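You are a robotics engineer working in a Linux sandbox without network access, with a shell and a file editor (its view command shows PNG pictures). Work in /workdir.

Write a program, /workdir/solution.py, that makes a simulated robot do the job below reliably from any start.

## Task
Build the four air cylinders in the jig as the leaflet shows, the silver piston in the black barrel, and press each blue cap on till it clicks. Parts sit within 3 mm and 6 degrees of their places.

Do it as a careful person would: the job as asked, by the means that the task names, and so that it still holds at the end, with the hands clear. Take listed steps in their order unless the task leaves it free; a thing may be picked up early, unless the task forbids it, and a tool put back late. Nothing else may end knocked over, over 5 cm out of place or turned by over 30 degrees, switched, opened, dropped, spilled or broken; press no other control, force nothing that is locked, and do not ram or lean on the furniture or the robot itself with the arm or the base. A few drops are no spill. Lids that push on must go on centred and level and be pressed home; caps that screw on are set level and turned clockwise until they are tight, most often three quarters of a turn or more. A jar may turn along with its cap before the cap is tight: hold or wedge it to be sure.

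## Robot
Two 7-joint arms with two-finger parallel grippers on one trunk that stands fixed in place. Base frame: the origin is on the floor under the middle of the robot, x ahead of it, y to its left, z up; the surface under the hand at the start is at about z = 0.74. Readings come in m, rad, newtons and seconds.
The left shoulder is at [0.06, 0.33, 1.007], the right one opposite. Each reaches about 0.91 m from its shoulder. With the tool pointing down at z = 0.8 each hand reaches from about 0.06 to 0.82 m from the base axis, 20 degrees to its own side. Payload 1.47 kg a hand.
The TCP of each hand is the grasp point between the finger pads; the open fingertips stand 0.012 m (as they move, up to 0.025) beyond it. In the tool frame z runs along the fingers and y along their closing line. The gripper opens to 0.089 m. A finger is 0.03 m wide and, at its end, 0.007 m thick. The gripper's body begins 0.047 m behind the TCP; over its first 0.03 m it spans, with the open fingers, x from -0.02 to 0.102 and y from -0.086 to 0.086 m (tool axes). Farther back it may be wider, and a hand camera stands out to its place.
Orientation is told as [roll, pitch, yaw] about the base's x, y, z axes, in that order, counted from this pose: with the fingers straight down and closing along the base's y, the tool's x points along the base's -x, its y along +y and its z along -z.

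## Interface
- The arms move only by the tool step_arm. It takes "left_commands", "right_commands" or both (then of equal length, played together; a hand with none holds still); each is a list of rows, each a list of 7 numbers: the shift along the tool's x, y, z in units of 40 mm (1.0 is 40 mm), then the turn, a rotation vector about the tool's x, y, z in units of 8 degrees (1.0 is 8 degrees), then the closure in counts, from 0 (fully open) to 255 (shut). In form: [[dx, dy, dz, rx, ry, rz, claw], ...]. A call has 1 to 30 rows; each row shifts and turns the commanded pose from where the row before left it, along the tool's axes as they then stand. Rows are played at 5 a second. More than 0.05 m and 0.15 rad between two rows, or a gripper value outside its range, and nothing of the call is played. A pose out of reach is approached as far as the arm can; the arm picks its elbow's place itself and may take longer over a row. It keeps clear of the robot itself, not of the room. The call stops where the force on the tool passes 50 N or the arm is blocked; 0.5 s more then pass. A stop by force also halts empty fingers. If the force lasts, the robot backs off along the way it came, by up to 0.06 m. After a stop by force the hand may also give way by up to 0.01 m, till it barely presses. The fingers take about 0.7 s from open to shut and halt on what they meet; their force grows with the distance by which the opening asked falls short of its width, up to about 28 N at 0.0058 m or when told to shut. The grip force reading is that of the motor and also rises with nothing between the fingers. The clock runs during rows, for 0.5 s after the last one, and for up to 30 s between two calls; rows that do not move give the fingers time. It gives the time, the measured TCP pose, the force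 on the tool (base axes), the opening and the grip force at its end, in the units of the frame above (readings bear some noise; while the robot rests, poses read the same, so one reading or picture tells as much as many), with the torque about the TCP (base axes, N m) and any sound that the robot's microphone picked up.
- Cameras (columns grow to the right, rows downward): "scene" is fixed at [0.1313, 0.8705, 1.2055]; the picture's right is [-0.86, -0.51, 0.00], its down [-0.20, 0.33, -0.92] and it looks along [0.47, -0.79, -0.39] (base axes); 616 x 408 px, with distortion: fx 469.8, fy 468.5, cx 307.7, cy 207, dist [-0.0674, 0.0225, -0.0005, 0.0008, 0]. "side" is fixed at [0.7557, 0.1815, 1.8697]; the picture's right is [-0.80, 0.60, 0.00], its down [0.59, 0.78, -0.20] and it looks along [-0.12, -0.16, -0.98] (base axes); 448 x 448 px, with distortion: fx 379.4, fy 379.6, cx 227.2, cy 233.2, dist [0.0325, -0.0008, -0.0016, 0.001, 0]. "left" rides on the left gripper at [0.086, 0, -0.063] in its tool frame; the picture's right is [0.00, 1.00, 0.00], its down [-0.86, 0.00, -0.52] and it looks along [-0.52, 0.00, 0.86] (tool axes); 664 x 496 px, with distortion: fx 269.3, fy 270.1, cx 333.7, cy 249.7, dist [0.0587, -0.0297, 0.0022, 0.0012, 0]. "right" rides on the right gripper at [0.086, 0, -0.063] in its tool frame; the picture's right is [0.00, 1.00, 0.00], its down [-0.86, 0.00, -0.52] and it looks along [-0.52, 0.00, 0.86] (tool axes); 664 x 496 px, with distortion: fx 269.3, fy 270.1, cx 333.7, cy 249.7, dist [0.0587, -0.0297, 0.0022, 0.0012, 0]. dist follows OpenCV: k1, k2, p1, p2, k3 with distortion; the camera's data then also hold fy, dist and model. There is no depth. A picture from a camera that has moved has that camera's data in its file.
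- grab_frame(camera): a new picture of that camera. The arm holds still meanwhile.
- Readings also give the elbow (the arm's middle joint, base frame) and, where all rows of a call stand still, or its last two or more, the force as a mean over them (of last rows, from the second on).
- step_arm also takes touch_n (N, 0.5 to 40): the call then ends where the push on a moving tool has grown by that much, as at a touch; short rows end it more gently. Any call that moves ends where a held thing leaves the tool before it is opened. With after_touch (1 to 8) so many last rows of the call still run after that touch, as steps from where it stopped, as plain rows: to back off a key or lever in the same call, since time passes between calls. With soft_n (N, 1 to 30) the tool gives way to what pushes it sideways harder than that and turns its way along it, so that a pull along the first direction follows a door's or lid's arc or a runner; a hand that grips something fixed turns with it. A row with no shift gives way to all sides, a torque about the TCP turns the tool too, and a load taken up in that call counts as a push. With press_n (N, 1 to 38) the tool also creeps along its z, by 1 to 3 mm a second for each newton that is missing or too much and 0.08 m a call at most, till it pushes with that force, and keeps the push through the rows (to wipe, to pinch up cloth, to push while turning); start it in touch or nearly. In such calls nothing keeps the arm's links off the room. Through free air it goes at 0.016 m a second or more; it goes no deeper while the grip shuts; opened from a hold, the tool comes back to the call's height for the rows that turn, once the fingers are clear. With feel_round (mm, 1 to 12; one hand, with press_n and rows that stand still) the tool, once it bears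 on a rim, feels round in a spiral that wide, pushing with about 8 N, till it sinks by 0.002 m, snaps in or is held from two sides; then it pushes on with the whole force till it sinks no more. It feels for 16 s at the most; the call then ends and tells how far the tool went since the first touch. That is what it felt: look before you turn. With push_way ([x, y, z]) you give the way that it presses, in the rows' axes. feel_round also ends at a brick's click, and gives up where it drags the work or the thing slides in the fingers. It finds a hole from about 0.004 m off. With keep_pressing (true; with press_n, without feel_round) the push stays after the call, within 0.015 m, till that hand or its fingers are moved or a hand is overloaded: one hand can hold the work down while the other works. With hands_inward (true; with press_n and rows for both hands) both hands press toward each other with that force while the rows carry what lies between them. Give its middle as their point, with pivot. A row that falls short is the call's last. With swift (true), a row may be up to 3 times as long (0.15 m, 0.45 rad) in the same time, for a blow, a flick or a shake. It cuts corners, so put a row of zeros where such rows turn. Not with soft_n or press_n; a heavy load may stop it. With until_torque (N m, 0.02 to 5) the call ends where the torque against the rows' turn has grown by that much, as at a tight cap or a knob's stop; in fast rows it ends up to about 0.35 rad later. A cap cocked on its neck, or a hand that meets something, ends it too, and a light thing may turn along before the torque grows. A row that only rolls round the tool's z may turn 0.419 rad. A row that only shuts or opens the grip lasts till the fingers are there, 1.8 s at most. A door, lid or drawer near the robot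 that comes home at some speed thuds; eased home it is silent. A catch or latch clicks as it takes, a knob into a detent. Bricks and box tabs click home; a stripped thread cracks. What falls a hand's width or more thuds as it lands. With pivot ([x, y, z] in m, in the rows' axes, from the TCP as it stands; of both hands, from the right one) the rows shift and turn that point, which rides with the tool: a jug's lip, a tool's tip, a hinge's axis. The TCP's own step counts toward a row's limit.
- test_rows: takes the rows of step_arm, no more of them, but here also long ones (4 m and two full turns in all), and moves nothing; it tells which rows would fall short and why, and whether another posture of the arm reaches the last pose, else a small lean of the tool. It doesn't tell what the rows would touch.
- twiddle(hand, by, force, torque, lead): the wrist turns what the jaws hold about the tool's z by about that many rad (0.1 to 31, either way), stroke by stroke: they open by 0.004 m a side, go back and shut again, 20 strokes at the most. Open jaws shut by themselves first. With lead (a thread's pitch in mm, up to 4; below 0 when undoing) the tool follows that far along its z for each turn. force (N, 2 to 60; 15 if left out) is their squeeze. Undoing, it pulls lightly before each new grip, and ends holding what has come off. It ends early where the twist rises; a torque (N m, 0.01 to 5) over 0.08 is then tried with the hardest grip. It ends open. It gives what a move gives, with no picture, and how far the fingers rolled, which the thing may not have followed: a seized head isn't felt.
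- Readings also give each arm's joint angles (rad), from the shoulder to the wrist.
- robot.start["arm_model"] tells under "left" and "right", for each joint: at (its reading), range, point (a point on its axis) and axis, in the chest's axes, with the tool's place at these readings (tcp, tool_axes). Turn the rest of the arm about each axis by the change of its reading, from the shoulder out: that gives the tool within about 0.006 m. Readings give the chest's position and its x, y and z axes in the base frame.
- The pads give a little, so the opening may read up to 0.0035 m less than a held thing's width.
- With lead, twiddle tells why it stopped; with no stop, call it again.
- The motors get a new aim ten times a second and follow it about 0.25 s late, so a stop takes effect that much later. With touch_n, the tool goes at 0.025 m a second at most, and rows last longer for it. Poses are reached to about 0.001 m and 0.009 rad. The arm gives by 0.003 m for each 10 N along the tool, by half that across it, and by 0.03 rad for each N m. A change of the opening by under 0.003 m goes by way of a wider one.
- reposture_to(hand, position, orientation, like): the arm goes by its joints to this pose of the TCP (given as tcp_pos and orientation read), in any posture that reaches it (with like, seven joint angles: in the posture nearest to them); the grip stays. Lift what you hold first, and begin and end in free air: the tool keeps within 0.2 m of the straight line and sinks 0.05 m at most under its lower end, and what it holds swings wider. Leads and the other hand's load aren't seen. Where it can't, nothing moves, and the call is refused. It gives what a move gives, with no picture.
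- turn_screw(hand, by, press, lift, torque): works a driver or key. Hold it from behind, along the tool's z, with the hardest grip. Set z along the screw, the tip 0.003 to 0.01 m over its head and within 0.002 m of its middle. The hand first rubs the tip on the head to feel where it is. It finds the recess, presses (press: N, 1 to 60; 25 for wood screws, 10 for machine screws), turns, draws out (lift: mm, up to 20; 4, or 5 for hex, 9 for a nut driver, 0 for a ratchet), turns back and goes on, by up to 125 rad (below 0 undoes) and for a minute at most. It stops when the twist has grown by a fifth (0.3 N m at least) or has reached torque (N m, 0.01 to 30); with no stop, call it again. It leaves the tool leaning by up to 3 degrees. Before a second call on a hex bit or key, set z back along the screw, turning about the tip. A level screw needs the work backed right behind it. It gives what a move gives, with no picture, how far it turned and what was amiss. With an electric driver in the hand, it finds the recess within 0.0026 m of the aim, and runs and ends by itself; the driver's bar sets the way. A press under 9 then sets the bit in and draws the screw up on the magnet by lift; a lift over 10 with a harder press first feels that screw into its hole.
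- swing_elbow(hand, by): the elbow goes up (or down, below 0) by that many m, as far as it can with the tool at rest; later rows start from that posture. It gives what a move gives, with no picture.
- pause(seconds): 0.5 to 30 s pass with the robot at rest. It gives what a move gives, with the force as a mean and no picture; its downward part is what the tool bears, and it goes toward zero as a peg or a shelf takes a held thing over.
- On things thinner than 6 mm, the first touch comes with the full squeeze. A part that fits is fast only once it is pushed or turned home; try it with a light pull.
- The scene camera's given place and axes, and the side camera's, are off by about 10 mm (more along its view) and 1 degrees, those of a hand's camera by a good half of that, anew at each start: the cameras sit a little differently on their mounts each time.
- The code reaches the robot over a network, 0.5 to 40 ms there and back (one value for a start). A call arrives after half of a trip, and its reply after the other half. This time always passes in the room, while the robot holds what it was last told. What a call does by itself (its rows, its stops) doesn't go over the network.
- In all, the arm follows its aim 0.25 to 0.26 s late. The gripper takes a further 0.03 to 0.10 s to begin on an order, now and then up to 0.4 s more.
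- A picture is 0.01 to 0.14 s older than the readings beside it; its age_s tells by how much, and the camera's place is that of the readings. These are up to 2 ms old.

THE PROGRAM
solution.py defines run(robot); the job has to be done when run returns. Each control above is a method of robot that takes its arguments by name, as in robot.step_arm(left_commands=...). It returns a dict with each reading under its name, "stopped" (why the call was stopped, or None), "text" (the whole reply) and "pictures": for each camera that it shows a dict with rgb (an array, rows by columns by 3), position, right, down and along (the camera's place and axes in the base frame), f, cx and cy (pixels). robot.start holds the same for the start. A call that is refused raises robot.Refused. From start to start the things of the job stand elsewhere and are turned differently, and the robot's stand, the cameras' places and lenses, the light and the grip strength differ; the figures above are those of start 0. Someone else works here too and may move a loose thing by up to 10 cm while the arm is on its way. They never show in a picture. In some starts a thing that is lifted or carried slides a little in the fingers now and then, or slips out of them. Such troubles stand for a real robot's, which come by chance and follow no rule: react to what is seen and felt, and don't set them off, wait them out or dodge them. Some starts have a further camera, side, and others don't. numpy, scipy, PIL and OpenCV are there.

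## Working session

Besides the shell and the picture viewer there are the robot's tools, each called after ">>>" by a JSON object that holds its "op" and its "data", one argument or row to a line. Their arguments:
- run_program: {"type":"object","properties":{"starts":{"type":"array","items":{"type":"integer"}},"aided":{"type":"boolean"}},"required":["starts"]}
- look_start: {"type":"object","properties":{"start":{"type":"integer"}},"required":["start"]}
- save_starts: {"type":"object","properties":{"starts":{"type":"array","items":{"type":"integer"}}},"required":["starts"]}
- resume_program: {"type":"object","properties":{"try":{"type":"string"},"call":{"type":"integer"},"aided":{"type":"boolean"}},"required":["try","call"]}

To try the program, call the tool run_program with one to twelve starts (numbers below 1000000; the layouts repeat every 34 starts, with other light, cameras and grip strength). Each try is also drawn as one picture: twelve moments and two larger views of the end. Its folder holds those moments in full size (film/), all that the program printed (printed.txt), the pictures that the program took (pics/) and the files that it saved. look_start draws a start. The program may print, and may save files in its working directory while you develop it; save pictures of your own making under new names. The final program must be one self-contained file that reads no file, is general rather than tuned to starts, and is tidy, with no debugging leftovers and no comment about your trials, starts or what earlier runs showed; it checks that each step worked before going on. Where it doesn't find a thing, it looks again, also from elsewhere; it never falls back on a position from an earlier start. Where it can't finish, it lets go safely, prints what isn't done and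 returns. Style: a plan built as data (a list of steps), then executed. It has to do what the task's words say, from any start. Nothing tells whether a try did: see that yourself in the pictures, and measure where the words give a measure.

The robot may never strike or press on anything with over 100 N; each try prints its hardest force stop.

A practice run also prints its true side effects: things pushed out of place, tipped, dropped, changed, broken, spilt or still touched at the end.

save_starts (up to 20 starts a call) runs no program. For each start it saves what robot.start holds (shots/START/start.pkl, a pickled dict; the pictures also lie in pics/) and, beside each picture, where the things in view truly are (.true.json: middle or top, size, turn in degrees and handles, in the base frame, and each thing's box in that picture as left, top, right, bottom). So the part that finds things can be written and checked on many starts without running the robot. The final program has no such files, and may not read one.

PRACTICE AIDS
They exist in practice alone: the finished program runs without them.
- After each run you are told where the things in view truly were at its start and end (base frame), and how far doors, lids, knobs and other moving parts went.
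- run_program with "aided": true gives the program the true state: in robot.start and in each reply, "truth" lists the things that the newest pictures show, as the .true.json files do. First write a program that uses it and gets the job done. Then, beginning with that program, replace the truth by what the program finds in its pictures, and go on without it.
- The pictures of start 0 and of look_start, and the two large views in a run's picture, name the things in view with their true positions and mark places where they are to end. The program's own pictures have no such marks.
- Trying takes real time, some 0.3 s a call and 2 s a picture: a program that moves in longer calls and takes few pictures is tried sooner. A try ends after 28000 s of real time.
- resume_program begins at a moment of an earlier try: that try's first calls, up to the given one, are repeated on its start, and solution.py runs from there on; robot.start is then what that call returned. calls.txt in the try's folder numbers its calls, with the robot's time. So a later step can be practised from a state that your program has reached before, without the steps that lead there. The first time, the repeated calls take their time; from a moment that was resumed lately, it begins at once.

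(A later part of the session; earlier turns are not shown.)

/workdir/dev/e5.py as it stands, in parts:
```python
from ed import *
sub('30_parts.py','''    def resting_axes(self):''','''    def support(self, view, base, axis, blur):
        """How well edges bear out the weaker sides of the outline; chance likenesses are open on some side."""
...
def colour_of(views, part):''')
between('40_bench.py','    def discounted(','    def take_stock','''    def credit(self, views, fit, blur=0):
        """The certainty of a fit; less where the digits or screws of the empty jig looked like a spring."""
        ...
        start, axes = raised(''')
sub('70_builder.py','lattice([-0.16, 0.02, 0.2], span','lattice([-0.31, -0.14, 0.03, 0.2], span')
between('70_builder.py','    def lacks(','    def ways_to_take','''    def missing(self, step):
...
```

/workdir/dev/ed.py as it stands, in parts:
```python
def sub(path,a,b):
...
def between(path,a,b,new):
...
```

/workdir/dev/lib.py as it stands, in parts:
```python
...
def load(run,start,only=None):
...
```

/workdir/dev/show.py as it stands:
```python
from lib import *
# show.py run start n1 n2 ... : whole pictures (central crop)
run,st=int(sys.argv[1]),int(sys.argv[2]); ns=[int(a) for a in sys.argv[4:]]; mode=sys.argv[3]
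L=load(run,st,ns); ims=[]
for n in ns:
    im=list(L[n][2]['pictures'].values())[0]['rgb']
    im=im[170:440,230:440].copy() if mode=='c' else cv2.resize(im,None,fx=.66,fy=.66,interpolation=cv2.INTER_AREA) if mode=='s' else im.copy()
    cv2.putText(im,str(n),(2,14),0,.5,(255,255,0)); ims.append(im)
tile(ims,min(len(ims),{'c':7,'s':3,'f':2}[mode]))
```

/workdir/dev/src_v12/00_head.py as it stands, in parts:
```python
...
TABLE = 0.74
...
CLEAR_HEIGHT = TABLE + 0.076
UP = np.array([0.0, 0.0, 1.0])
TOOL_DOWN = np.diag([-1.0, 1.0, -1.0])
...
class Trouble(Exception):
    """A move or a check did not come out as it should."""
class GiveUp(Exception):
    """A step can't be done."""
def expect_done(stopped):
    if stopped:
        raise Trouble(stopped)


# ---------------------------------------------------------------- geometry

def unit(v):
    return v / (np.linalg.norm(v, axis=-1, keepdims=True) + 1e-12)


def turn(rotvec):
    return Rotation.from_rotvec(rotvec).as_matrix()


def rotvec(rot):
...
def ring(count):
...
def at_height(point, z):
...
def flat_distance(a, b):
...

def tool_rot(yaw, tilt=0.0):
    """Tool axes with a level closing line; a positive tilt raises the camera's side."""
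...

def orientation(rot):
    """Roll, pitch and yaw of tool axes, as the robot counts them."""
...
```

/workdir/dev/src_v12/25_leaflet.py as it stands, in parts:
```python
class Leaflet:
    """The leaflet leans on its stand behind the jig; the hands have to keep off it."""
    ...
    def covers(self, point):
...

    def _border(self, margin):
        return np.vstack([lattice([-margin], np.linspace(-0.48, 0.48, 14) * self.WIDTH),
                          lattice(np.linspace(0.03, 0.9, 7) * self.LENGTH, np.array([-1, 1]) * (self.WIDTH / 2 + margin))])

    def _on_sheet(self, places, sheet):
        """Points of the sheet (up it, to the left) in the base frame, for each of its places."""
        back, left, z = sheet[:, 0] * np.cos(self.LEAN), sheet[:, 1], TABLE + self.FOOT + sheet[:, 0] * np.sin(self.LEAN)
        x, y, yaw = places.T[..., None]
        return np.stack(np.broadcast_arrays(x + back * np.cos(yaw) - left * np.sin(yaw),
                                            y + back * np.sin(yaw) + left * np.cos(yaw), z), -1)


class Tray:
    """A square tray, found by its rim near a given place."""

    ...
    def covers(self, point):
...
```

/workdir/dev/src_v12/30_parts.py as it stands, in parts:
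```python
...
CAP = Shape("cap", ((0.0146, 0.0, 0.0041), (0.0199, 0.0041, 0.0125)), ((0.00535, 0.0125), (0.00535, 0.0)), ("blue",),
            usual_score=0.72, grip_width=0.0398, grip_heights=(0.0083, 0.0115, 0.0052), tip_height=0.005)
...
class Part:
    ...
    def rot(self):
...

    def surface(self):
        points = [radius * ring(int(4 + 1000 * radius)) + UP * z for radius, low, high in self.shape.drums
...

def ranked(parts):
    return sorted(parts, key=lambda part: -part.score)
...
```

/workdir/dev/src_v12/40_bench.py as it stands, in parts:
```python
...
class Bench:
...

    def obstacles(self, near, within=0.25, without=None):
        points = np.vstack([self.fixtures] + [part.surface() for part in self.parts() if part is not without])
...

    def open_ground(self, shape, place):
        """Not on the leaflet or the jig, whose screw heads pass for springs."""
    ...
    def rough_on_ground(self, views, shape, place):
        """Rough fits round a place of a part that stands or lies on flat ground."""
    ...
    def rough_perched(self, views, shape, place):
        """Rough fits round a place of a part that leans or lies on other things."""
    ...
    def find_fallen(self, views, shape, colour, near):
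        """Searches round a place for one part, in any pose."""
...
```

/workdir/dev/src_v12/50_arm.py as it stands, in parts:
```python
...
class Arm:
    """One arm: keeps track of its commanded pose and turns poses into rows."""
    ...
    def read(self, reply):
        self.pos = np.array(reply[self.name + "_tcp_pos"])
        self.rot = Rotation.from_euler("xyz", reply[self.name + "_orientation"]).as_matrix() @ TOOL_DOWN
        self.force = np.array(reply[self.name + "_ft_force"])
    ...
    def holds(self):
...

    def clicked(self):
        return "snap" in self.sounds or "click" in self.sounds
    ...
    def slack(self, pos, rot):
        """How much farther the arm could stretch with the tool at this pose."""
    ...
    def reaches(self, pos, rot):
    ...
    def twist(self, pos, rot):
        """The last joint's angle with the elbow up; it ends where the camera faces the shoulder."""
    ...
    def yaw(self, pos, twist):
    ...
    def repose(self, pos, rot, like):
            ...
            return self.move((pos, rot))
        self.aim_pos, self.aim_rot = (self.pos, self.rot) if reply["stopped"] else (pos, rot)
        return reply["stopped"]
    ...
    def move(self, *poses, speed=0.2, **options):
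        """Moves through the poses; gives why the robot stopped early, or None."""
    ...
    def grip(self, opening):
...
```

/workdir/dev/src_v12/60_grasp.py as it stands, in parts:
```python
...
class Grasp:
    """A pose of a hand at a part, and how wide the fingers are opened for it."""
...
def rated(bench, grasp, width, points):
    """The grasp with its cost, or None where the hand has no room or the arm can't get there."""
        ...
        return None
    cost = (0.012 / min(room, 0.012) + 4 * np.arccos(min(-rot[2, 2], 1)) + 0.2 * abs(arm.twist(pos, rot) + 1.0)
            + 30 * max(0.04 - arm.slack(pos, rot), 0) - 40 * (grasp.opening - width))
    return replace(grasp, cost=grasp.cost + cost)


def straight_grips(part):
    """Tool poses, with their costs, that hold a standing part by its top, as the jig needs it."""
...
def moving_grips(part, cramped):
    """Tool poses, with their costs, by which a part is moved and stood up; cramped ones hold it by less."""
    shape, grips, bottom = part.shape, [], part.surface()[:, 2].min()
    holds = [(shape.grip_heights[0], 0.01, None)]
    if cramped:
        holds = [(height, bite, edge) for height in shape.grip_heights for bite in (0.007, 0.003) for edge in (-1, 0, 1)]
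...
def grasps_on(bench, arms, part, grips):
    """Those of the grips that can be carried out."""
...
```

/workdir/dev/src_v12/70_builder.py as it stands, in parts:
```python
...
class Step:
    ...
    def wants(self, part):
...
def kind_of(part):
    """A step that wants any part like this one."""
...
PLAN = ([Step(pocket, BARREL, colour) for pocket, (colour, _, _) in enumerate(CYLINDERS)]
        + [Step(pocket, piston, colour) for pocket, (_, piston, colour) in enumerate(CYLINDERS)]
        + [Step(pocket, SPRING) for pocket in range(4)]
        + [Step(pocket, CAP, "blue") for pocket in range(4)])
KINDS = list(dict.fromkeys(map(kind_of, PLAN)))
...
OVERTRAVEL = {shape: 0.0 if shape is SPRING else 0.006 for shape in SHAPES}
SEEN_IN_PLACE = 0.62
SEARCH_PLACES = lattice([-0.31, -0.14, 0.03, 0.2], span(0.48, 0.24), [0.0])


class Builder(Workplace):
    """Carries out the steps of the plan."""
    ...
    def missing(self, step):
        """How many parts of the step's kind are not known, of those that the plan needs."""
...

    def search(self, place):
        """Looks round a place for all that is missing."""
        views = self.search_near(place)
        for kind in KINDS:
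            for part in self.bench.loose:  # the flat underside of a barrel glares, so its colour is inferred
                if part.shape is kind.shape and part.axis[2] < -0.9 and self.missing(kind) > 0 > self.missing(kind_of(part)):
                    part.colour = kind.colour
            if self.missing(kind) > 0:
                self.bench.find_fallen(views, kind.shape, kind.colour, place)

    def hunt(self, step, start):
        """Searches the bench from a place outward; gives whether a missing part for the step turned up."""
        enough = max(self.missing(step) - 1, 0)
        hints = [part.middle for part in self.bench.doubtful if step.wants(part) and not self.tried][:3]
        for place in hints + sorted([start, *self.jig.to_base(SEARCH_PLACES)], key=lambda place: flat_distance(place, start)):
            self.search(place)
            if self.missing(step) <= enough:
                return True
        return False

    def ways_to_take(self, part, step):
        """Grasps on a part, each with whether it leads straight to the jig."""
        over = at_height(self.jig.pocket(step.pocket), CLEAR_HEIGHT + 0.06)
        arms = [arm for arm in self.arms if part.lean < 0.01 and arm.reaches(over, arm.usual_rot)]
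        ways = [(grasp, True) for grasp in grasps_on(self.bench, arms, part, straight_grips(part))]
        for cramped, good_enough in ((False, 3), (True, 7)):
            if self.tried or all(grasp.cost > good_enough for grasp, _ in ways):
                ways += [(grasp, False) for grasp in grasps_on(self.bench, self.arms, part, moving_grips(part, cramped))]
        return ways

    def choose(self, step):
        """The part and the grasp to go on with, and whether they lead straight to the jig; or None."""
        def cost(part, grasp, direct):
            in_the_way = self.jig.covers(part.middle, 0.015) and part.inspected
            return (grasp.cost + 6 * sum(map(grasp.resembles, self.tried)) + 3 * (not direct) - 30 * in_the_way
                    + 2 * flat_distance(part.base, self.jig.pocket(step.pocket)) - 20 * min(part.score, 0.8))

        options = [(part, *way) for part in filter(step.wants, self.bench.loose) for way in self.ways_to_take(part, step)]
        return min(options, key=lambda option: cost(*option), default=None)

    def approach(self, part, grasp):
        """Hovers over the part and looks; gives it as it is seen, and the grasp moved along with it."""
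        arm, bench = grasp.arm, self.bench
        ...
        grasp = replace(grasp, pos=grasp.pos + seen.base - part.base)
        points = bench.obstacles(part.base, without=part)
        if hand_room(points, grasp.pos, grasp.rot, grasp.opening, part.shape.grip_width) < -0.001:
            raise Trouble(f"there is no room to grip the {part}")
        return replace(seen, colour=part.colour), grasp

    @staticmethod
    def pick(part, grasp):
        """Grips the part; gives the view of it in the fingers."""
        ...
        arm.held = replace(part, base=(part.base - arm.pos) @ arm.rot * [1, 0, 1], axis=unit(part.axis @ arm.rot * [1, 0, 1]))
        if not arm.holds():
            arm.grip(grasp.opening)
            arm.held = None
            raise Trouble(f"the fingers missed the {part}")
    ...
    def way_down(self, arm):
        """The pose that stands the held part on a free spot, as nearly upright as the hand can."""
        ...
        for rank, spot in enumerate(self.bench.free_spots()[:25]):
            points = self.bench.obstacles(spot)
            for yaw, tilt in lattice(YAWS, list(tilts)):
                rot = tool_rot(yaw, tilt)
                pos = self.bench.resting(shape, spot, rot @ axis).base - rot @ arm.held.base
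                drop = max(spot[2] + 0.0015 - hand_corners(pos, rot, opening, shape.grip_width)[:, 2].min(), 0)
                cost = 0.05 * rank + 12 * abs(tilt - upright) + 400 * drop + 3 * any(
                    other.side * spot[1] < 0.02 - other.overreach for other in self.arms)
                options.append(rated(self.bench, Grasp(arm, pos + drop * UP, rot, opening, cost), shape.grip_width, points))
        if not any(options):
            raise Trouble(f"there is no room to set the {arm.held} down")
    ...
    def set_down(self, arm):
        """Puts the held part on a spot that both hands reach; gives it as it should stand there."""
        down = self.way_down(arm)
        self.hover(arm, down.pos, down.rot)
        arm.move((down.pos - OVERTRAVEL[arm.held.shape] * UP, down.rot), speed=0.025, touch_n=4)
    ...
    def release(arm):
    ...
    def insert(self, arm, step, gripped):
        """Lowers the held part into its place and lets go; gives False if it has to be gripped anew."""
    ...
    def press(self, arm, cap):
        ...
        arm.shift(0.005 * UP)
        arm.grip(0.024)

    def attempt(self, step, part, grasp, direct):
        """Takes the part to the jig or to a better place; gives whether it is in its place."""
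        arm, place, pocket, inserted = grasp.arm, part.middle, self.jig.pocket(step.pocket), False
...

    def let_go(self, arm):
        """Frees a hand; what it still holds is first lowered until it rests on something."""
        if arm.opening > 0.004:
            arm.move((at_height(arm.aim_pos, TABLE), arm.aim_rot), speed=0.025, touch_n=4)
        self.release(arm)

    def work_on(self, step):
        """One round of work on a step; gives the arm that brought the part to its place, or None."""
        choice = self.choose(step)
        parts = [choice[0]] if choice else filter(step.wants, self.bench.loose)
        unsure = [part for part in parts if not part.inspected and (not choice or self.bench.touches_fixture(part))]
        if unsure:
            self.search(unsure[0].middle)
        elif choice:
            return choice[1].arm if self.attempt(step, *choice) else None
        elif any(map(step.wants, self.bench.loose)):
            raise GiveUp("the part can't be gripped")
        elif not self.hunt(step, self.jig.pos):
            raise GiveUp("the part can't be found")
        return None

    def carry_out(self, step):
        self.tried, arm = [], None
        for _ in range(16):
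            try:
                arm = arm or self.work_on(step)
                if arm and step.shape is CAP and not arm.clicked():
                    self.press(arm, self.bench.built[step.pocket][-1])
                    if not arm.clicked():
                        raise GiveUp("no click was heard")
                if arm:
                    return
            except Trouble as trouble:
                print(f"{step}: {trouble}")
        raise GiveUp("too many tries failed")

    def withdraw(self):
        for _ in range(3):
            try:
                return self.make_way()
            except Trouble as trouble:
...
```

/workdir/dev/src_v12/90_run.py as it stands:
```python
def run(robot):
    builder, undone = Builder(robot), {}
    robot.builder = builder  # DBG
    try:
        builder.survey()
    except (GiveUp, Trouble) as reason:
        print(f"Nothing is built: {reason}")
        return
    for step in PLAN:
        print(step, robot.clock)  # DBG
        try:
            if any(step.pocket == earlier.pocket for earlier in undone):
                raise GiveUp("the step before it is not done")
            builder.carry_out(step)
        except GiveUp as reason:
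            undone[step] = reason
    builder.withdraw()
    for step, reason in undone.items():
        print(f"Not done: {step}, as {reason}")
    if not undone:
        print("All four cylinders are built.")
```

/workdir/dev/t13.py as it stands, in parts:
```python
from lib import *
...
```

```bash
cd /workdir/dev; grep -A4 'hover 251 ' ../runs/012_start12/debug.txt | cut -c1-150; python3 t13.py 12 12 257 261 | cut -c1-250;  grep -B3 -A2 'hover 189 \|hover 212 ' ../runs/012_start29/debug.txt | cut -c1-150; python3 t13.py 12 29 191 191 | cut -c1-250; python3 t13.py 12 29 214 214 | cut -c1-250; python3 t13.py 12 27 155 155 | cut -c1-250;python3 t13.py 12 27 172 172 | cut -c1-250; python3 show.py 12 29 s 189 212 229; cp /tmp/a.png /tmp/b.png;  python3 show.py 12 27 s 153 170 191;  python3 -c "
import cv2,numpy as np
cv2.imwrite('/tmp/a.png',np.vstack([cv2.imread('/tmp/%s.png'%k) for k in 'ba']))"
```

```text
 hover 251 right blue cap blue [0.43 1.05 1.41] 0.83 [-0.6  0.3  0. ] tilt -0.64 cost 15.3
doubt silver barrel [ 0.4972 -0.3398  0.74  ] 0.34 [0.77 1.04 0.84]
  gripped [ 0.2 -0.2 -1.9] 0.0397 [1.  1.1 3.5]
  set down 259 [-0.9 -0.4 36.4] [0.69 0.69 0.19]
  looked around 273 [ 0.367 -0.1    0.746]
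257 reposture_to right 0 {} 444.3 [ 0.352  -0.116   0.8401] [ 0.    1.13 -2.35] [ 0.02 -0.31  0.59  3.04  2.8   0.82 -2.83] [0.2, 1.0, -0.1] 0.0397   
258 grab_frame {'camera': 'right'}
259 step_arm right 17 {'touch_n': 4} 446.6 [ 0.3512 -0.1163  0.8017] [ 0.    1.13 -2.35] [-0.08 -0.04  0.58  3.02  2.83  0.98 -3.07] [-0.1, 0.4, -0.1] 0.0397   
260 step_arm right 1 {} 447.6 [ 0.3512 -0.1163  0.8018] [ 0.    1.13 -2.35] [-0.08 -0.04  0.58  3.02  2.83  0.98 -3.07] [-0.1, 0.0, -0.1] 0.0516   
261 step_arm right 2 {} 448.5 [ 0.3504 -0.1156  0.8411] [ 0.    1.13 -2.35] [ 0.03 -0.33  0.6   3.05  2.81  0.82 -2.82] [0.0, -0.2, 0.4] 0.0516   
doubt silver piston [0.5653 0.1079 0.744 ] 0.37 [1.5  1.49 1.37]
doubt silver spring [0.6717 0.0905 0.74  ] 0.33 [0.77 0.77 0.7 ]
  fallen piston [(0.71, 0.91, [0.548, -0.083, 0.749], [0.53, -0.82, -0.22]), (0.7, 0.9, [0.548, -0.083, 0.749], [0.54, -0.81, -0.22])]
 hover 189 left black piston silver [0.61 0.59 0.53] 0.71 [1. 0. 0.] tilt -0.04 cost 15.7
  touched 191 [-0.7 -0.2 16.8]
black piston in pocket 2: the hand met something over the black piston
--
  looked around 207 [ 0.548 -0.083  0.749]
doubt black spring [ 0.5622 -0.0978  0.74  ] 0.35 [0.37 0.37 0.33]
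  fallen piston [(0.69, 0.79, [0.549, -0.084, 0.75], [0.53, -0.82, -0.22]), (0.65, 0.78, [0.549, -0.084, 0.75], [0.54, -0.81, -0.22])]
 hover 212 right black piston black [0.37 0.37 0.35] 0.98 [ 0.  -0.6  0. ] tilt -0.2 cost 25.3
doubt silver piston [ 0.4926 -0.0041  0.74  ] 0.44 [0.51 0.68 0.55]
  touched 214 [ 0.2  0.1 21.5]
191 step_arm left 14 {'touch_n': 5} 361.9 [ 0.5421 -0.0729  0.7886] [-0.   -0.04  2.14] [ 0.66  0.77  0.06  1.44 -0.06  0.97 -0.26] [-0.7, -1.2, 0.5] 0.0187 stopped in row 13 (left hand): the force  
214 step_arm right 15 {'touch_n': 5} 407.4 [ 0.54   -0.0694  0.7902] [ 0.   -0.21 -1.  ] [ 0.6   0.5  -0.04  1.92 -0.28  0.74 -1.37] [-0.6, 0.6, 1.3] 0.0185 stopped in row 12 (right hand): the forc  
155 step_arm left 14 {'touch_n': 5} 287.2 [0.4959 0.0374 0.7794] [ 0.   -0.24  3.04] [0.48 0.58 0.08 1.77 0.07 1.   0.41] [-0.2, 0.0, 0.0] 0.0273 stopped in row 14 (left hand): the force  
172 step_arm left 15 {'touch_n': 5} 342.8 [0.4885 0.0391 0.7833] [0.   0.12 3.02] [ 0.56  0.38  0.05  2.16 -0.15  0.5   0.61] [-0.4, -0.6, -0.7] 0.0273 stopped in row 15 (left hand): the force  
```

View /tmp/a.png

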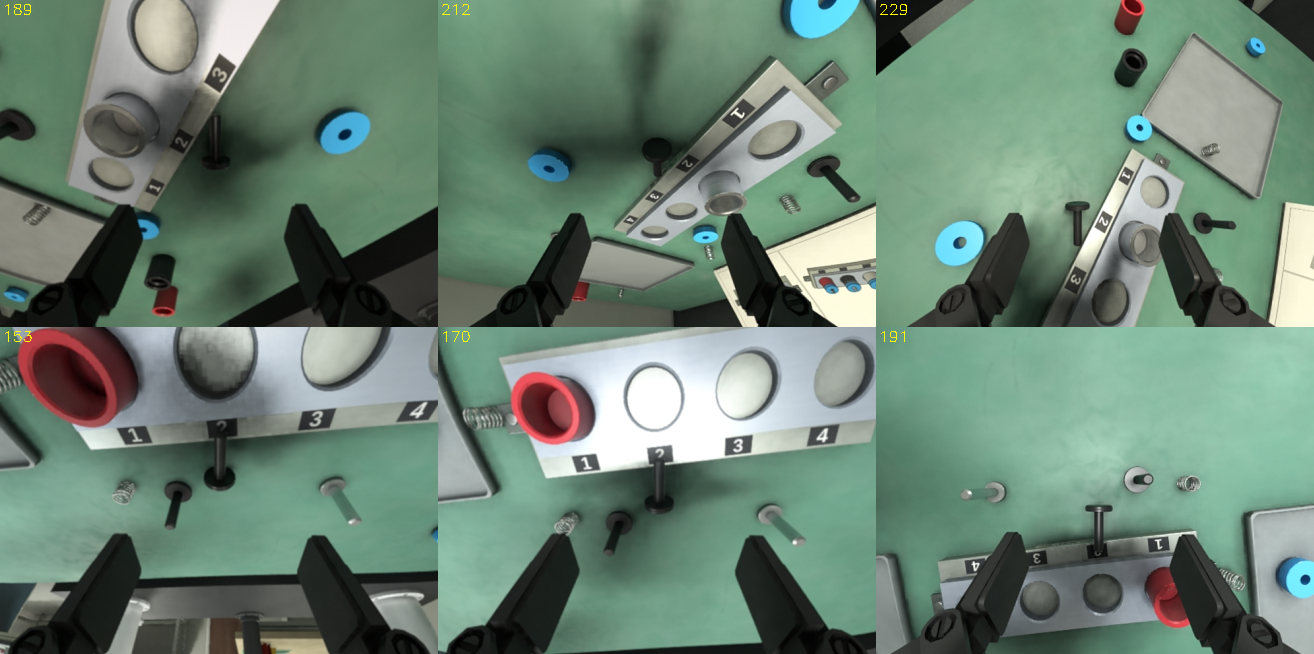

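```bash
cd /workdir/dev; cat > t32.py <<'E'
from lib import *
class R: pass
rows=[]
for d in sorted(glob.glob('/workdir/runs/01[012]_start*/log.pkl')):
    L=pickle.load(open(d,'rb')); r0=R(); r0.start=L[0][2]; A={h:Arm(r0,h) for h in ('left','right')}
    for i,(n,kw,r) in enumerate(L):
        if n=='step_arm' and kw.get('touch_n') in(4,5) and 'refused' not in r:
            h='left' if 'left_commands' in kw else 'right'; a=A[h]; a.read(r)
            rows.append((round(a.slack(a.pos,a.rot),3),d.split('/')[3],i,round(orientation(a.rot)[1],2),round(a.twist(a.pos,a.rot),2),np.round(a.joints,1).tolist(),round(a.pos[2],3),bool(r['stopped'])))
for r in sorted(rows)[::-1][:12]: print(*r)
print(len(rows))
for r in sorted(rows,key=lambda r:-abs(r[5][6]))[:4]: print(*r)
print([ (j['range']) for j in L[0][2]['arm_model']['left']['joints']] if 'joints' in L[0][2]['arm_model']['left'] else L[0][2]['arm_model']['left'].keys())
E
python3 t32.py
```

```text
0.485 012_start12 259 1.13 -0.16 [-0.1, -0.0, 0.6, 3.0, 2.8, 1.0, -3.1] 0.802 False
0.448 010_start5 226 -0.0 -1.11 [-0.1, -0.3, 0.1, 2.9, 0.0, 0.5, -1.1] 0.798 False
0.433 010_start7 52 0.0 -0.98 [0.1, -0.2, 0.2, 2.9, 0.1, 0.4, -1.0] 0.78 False
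0.427 011_start24 378 1.0 -0.27 [1.0, 0.2, -0.4, 2.7, 2.7, 0.9, -3.0] 0.766 True
0.427 011_start24 238 1.13 -0.27 [0.7, 0.2, -0.1, 2.8, 2.7, 1.0, -3.1] 0.78 True
0.426 011_start33 198 1.13 -0.26 [0.7, 0.2, -0.1, 2.8, 2.7, 1.0, -3.0] 0.774 True
0.422 010_start7 180 0.0 -0.99 [-0.1, -0.1, 0.1, 2.8, 0.0, 0.4, -1.0] 0.779 False
0.422 010_start6 106 1.13 -0.57 [0.7, 0.3, -0.3, 2.7, 2.2, 1.1, -3.0] 0.769 True
0.421 012_start4 206 1.13 -0.56 [0.1, 0.3, 0.2, 2.7, 2.1, 1.0, -3.1] 0.766 False
0.421 010_start5 250 1.13 -0.56 [-0.6, 1.0, 0.6, 2.7, -1.0, -0.8, -0.7] 0.776 True
0.419 012_start26 328 -0.34 -0.15 [0.5, -0.1, 0.2, 2.8, -0.0, 0.8, -0.1] 0.769 False
0.419 011_start33 305 1.0 -0.26 [0.5, 0.2, 0.1, 2.7, 2.7, 0.8, -3.1] 0.766 True
651
0.393 010_start0 454 1.13 -0.49 [0.3, 0.4, 0.2, 2.6, 2.3, 1.0, -3.1] 0.764 True
0.427 011_start24 238 1.13 -0.27 [0.7, 0.2, -0.1, 2.8, 2.7, 1.0, -3.1] 0.78 True
0.374 011_start25 558 1.13 -0.29 [0.6, 0.4, 0.0, 2.6, 2.6, 1.0, -3.1] 0.764 True
0.407 011_start30 198 1.13 -0.22 [0.8, 0.3, -0.1, 2.7, 2.8, 1.0, -3.1] 0.774 True
dict_keys(['at', 'range', 'point', 'axis', 'slides', 'tcp', 'tool_axes'])
```

```bash
cd /workdir/dev; cat > e6.py <<'E'
from ed import *
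between('30_parts.py','    def surface(self):','def ranked','''    def surface(self, wider_than=0.0):
        points = [np.zeros((0, 3))]
        for radius, low, high in self.shape.drums:
            heights = np.linspace(low, high + 0.001, int((high - low) / 0.012) + 2)
            points += [radius * ring(int(4 + 1000 * radius)) + UP * z for z in heights if 2 * radius > wider_than]
        return self.base + np.vstack(points) @ self.rot.T


''')
between('40_bench.py','    def obstacles(','    def open_ground','''    def obstacles(self, near, within=0.25, target=None):
        """Points on all things near a place; of a part that is to be gripped, on what is wider than the grip."""
        points = np.vstack([self.fixtures] + [part.surface(1.1 * part.shape.grip_width if part is target else 0.0)
                                              for part in self.parts()])
        return points[flat_distance(points, near) < within]

''')
sub('60_grasp.py','without=part','target=part')
sub('60_grasp.py','''    cost = (0.012 / min(room, 0.012) + 4 * np.arccos(min(-rot[2, 2], 1)) + 0.2 * abs(arm.twist(pos, rot) + 1.0)
            + 30 * max(0.04 - arm.slack(pos, rot), 0) - 40 * (grasp.opening - width))
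    return replace(grasp, cost=grasp.cost + cost)
''','''    lean, slack = np.arccos(min(-rot[2, 2], 1)), arm.slack(pos, rot)
    tightness = 0.012 / min(room, 0.012) - 40 * (grasp.opening - width)
    strain = 0.2 * abs(arm.twist(pos, rot) + 1.0) + 30 * max(0.04 - slack, 0) + 30 * lean * max(slack - 0.32, 0)
    return replace(grasp, cost=grasp.cost + 4 * lean + tightness + strain)
''')
sub('70_builder.py','''        points = bench.obstacles(part.base, without=part)
''','''        part.base = seen.base
        points = bench.obstacles(part.base, target=part)
''')
sub('70_builder.py','''        return replace(seen, colour=part.colour), grasp
''','''        return grasp
''')
sub('70_builder.py','Hovers over the part and looks; gives it as it is seen, and the grasp moved along with it.','Hovers over the part and corrects its place; gives the grasp, moved along with it.')
between('70_builder.py','    def attempt(',None,'''    def let_go(self, arm):
        """Frees a hand; what it still holds is first lowered until it rests on something."""
        if arm.opening > 0.004:
            arm.move((at_height(arm.aim_pos, TABLE), arm.aim_rot), speed=0.025, touch_n=4)
        self.release(arm)

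    def attempt(self, step, part, grasp, direct):
        """Takes the part to the jig or to a better place.

        Gives where it has to be looked for now (None if that is known), and whether it was let go in its pocket.
        """
        arm, place = grasp.arm, part.middle
        arm.sounds = ""
        self.tried.append(grasp)
        try:
            try:
                grasp = self.approach(part, grasp)
            finally:
                self.bench.loose.remove(part)
            gripped = self.pick(part, grasp)
            if direct and self.insert(arm, step, gripped):
                return self.jig.pocket(step.pocket), True
            standing = self.set_down(arm)
            if direct or part.lean > 0.01:
                return standing.middle, False
            self.bench.loose.append(standing)
            return None, False
        except Trouble as trouble:
            print(f"{step}: {trouble}")
            print("  at", self.robot.n, arm.pos, arm.opening, arm.sounds)  # DBG
            if arm.held:
                place = arm.load().middle
                self.let_go(arm)
            return place, False

    def check(self, step, arm, place, inserted):
        """Whether the step's part is in its pocket; if it is not, it is searched for."""
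        seen = self.seated(arm, step) if flat_distance(place, self.jig.pocket(step.pocket)) < 0.03 else None
        if not (seen and seen.score > SEEN_IN_PLACE):
            if self.hunt(step, place) or not (inserted and seen.score > SEEN_IN_PLACE - 0.2):
                return False
        self.bench.built[step.pocket].append(seen)
        return True

    def carry_out(self, step):
        self.tried = []
        for _ in range(MAX_ATTEMPTS):
            part, grasp, direct = patiently(self.find_way, step)
            place, inserted = self.attempt(step, part, grasp, direct)
            if place is not None and patiently(self.check, step, grasp.arm, place, inserted):
                if step.shape is CAP and not grasp.arm.clicked():
                    patiently(self.press, grasp.arm, self.bench.built[step.pocket][-1])
                return
        raise GiveUp("too many attempts failed")
''')
sub('70_builder.py','''        arm.grip(0.024)
''','''        arm.grip(0.024)
        if not arm.clicked():
            raise Trouble("no click was heard")
''')
sub('70_builder.py','''    def approach(''','''    def find_way(self, step):
        """Like choose, but looks more closely, or searches the bench, where that is needed first."""
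        for _ in range(MAX_ATTEMPTS):
            choice, parts = self.choose(step), list(filter(step.wants, self.bench.loose))
            may_lean = filter(self.bench.touches_fixture, choice[:1]) if choice else parts
            unsure = [part for part in may_lean if not part.inspected]
            if unsure:
                self.search(unsure[0].middle)
            elif choice:
                return choice
            elif self.missing(step) <= 0:
                break
            elif not self.hunt(step, self.jig.pos):
                raise GiveUp("the part can't be found")
        raise GiveUp("the part can't be gripped")

    def approach(''')
sub('70_builder.py','''        down = self.way_down(arm)
''','''        arm.expect_load()
        down = self.way_down(arm)
''')
sub('70_builder.py','''        if not arm.holds():
            raise Trouble(f"the {arm.held} slipped out")
''','''        arm.expect_load()
''')
sub('50_arm.py','''    def clicked(''','''    def expect_load(self):
        if not self.holds():
            raise Trouble(f"the {self.held} slipped out")

    def clicked(''')
sub('70_builder.py','SEEN_IN_PLACE = 0.62\n','SEEN_IN_PLACE = 0.62\nMAX_ATTEMPTS = 16\n')
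sub('00_head.py','''        raise Trouble(stopped)
''','''        raise Trouble(stopped)


def patiently(action, *arguments):
    """Does something with empty hands, and begins it anew if it meets trouble."""
    for tries_left in (2, 1, 0):
        try:
            return action(*arguments)
        except Trouble as trouble:
            if not tries_left:
                raise GiveUp(trouble) from trouble
            print(f"Once more, as {trouble}")
''')
open('/workdir/src/90_run.py','w').write('''

def run(robot):
    builder, undone = Builder(robot), {}
    robot.builder = builder  # DBG
    try:
        patiently(builder.survey)
    except GiveUp as reason:
        undone = dict.fromkeys(PLAN, reason)
    for step in PLAN:
        print(step, robot.clock)  # DBG
        try:
            if any(step.pocket == other.pocket for other in undone):
                raise GiveUp("the step before it is not done")
            builder.carry_out(step)
        except GiveUp as reason:
            undone.setdefault(step, reason)
    try:
        patiently(builder.make_way)
    except GiveUp as reason:
        undone["withdrawing the hands"] = reason
    for step, reason in undone.items():
        print(f"Not done: {step}, as {reason}")
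    if not undone:
        print("All four cylinders are built.")
''')
E
python3 e6.py; ./build.sh; awk 'length>120{print FILENAME":"FNR": "length}' ../solution.py; python3 -m pyflakes ../solution.py 2>&1 | head; python3 - <<'E'
import ast,re,collections
s=open('/workdir/solution.py').read(); t=ast.parse(s)
names=[n.name for n in ast.walk(t) if isinstance(n,(ast.FunctionDef,ast.ClassDef))]+[n.id for n in ast.walk(t) if isinstance(n,ast.Name) and isinstance(n.ctx,ast.Store) and n.id.isupper()]+[n.attr for n in ast.walk(t) if isinstance(n,ast.Attribute) and isinstance(n.ctx,ast.Store)]
print([n for n in set(names) if len(re.findall(r'\b'+n+r'\b',s))<2])
for l in s.split('\n'):
    if len(l)>120: print(l)
E
```

```text
1574 solution.py
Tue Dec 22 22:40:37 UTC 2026
../solution.py:445: 123
../solution.py:449: 121
../solution.py:837: 121
../solution.py:868: 121
../solution.py:982: 121
../solution.py:1008: 126
../solution.py:1114: 121
../solution.py:1323: 125
../solution.py:1332: 126
../solution.py:1345: 121
../solution.py:1355: 122
../solution.py:1406: 126
../solution.py:1426: 124
python3.13: No module named pyflakes
['run']
                          lattice(np.linspace(0.03, 0.9, 7) * self.LENGTH, np.array([-1, 1]) * (self.WIDTH / 2 + margin))])
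        back, left, z = sheet[:, 0] * np.cos(self.LEAN), sheet[:, 1], TABLE + self.FOOT + sheet[:, 0] * np.sin(self.LEAN)
        """The certainty of a fit; less for a spring that may be a digit or screw of the jig, or one that is in place."""
        rough = self.rough_on_ground(views, part.shape, part.middle) + self.rough_perched(views, part.shape, part.middle)
            reply = self.read(self.robot.reposture_to(hand=self.name, position=pos.tolist(), like=list(map(float, like)),
                path.append((start + share * shift, Rotation.from_euler("xyz", first + share * spin).as_matrix() @ TOOL_DOWN))
        holds = [(height, bite, edge) for height in shape.grip_heights for bite in (0.007, 0.003) for edge in (-1, 0, 1)]
                if part.shape is kind.shape and part.axis[2] < -0.9 and self.missing(kind) > 0 > self.missing(kind_of(part)):
        for place in hints + sorted([start, *self.jig.to_base(SEARCH_PLACES)], key=lambda place: flat_distance(place, start)):
                ways += [(grasp, False) for grasp in grasps_on(self.bench, self.arms, part, moving_grips(part, cramped))]
        options = [(part, *way) for part in filter(step.wants, self.bench.loose) for way in self.ways_to_take(part, step)]
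        arm.held = replace(part, base=(part.base - arm.pos) @ arm.rot * [1, 0, 1], axis=unit(part.axis @ arm.rot * [1, 0, 1]))
                options.append(rated(self.bench, Grasp(arm, pos + drop * UP, rot, opening, cost), shape.grip_width, points))
```

```bash
cd /workdir/dev; cat > e7.py <<'E'
from ed import *
between('25_leaflet.py','    def _border(','class Tray','''    def _border(self, margin):
        foot = lattice([-margin], np.linspace(-0.48, 0.48, 14) * self.WIDTH)
        sides = lattice(np.linspace(0.03, 0.9, 7) * self.LENGTH, np.array([-1, 1]) * (self.WIDTH / 2 + margin))
        return np.vstack([foot, sides])

    def _on_sheet(self, places, sheet):
        """Points of the sheet (up it, to the left) in the base frame, for each of its places."""
        (along, left), (x, y, yaw) = sheet.T, places.T[..., None]
        back, z = along * np.cos(self.LEAN), TABLE + self.FOOT + along * np.sin(self.LEAN)
        return np.stack(np.broadcast_arrays(x + back * np.cos(yaw) - left * np.sin(yaw),
                                            y + back * np.sin(yaw) + left * np.cos(yaw), z), -1)


''')
sub('25_leaflet.py','class Leaflet:','# ---------------------------------------------------------------- leaflet and trays\n\nclass Leaflet:')
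sub('40_bench.py','The certainty of a fit; less for a spring that may be a digit or screw of the jig, or one that is in place.',"The certainty of a fit; less for a spring that may be a digit of the jig, or is built in already.")
sub('40_bench.py','''        rough = self.rough_on_ground(views, part.shape, part.middle) + self.rough_perched(views, part.shape, part.middle)
''','''        rough = self.rough_on_ground(views, part.shape, part.middle)
        rough += self.rough_perched(views, part.shape, part.middle)
''')
sub('50_arm.py','''            reply = self.read(self.robot.reposture_to(hand=self.name, position=pos.tolist(), like=list(map(float, like)),
                                                      orientation=orientation(rot).tolist()))
''','''            reply = self.robot.reposture_to(hand=self.name, position=pos.tolist(),
                                            orientation=orientation(rot).tolist(), like=list(map(float, like)))
''')
sub('50_arm.py','''        self.aim_pos, self.aim_rot = (self.pos, self.rot) if reply''','''        self.read(reply)
        self.aim_pos, self.aim_rot = (self.pos, self.rot) if reply''')
sub('50_arm.py','Rotation.from_euler("xyz", first + share * spin).as_matrix() @ TOOL_DOWN','oriented(first + share * spin)')
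sub('50_arm.py','Rotation.from_euler("xyz", reply[self.name + "_orientation"]).as_matrix() @ TOOL_DOWN','oriented(reply[self.name + "_orientation"])')
between('00_head.py','def tool_rot','def orientation','''def oriented(angles):
    """Tool axes at a roll, pitch and yaw."""
    return Rotation.from_euler("xyz", angles).as_matrix() @ TOOL_DOWN


def tool_rot(yaw, tilt=0.0):
    """Tool axes with a level closing line; a positive tilt raises the camera's side."""
    return oriented([0.0, tilt, yaw])


''')
sub('60_grasp.py','holds = [(height, bite, edge) for height in shape.grip_heights for bite in (0.007, 0.003) for edge in (-1, 0, 1)]','holds = lattice(shape.grip_heights, (0.007, 0.003), (-1, 0, 1))')
sub('60_grasp.py','''    holds = [(shape.grip_heights[0], 0.01, None)]
''','''    holds = [(shape.grip_heights[0], 0.01, None)]  # how high on the part, how deep in the pads, at which pad edge
''')
between('70_builder.py','    def search(self','    def find_way','''    def search(self, place):
        """Looks round a place for all that is missing."""
        views = self.search_near(place)
        for kind in KINDS:
            upside_down = [part for part in self.bench.loose if part.shape is kind.shape and part.axis[2] < -0.9]
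            for part in upside_down:  # a flat underside glares, so the colour is inferred
                if self.missing(kind) > 0 > self.missing(kind_of(part)):
                    part.colour = kind.colour
            if self.missing(kind) > 0:
                self.bench.find_fallen(views, kind.shape, kind.colour, place)

    def hunt(self, step, start):
        """Searches the bench from a place outward; gives whether a missing part for the step turned up."""
        before = self.missing(step)
        hints = [part.middle for part in self.bench.doubtful if step.wants(part) and not self.tried][:3]
        places = sorted(self.jig.to_base(SEARCH_PLACES), key=lambda place: flat_distance(place, start))
        for place in hints + [start] + places:
            self.search(place)
            if self.missing(step) < max(before, 1):
                break
        return self.missing(step) < before

    def ways_to_take(self, part, step):
        """Each as the part, a grasp on it, and whether that leads straight to the jig."""
        over = at_height(self.jig.pocket(step.pocket), CLEAR_HEIGHT + 0.06)
        arms = [arm for arm in self.arms if part.lean < 0.01 and arm.reaches(over, arm.usual_rot)]
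        direct, moving = grasps_on(self.bench, arms, part, straight_grips(part)), []
        for cramped, good_enough in ((False, 3), (True, 7)):
            if self.tried or all(grasp.cost > good_enough for grasp in direct + moving):
                moving += grasps_on(self.bench, self.arms, part, moving_grips(part, cramped))
        return [(part, grasp, True) for grasp in direct] + [(part, grasp, False) for grasp in moving]

    def choose(self, step):
        """The best of the ways to take a part for the step, or None."""
        def cost(way):
            part, grasp, direct = way
            in_the_way = self.jig.covers(part.middle, 0.015) and part.inspected
            return (grasp.cost + 6 * sum(map(grasp.resembles, self.tried)) + 3 * (not direct) - 30 * in_the_way
                    + 2 * flat_distance(part.base, self.jig.pocket(step.pocket)) - 20 * min(part.score, 0.8))

        parts = filter(step.wants, self.bench.loose)
        return min((way for part in parts for way in self.ways_to_take(part, step)), key=cost, default=None)

''')
sub('70_builder.py','''        arm.held = replace(part, base=(part.base - arm.pos) @ arm.rot * [1, 0, 1], axis=unit(part.axis @ arm.rot * [1, 0, 1]))
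''','''        centred = arm.rot * [1, 0, 1]  # the fingers bring the part into their middle plane
        arm.held = replace(part, base=(part.base - arm.pos) @ centred, axis=unit(part.axis @ centred))
''')
between('70_builder.py','''                cost = 0.05 * rank''','''        if not any(options)''','''                cost = 0.05 * rank + 3 * one_sided + 12 * abs(tilt - upright) + 400 * drop
                down = Grasp(arm, pos + drop * UP, rot, opening, cost)
                options.append(rated(self.bench, down, shape.grip_width, points))
''')
sub('70_builder.py','''            points = self.bench.obstacles(spot)
''','''            points = self.bench.obstacles(spot)
            one_sided = any(other.side * spot[1] < 0.02 - other.overreach for other in self.arms)
''')
E
python3 e7.py; ./build.sh; awk 'length>120{print FILENAME":"FNR": "length}' ../solution.py; ./build.sh tail.py
```

```text
1589 solution.py
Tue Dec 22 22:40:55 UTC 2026
1646 solution.py
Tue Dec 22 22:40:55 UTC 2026
```

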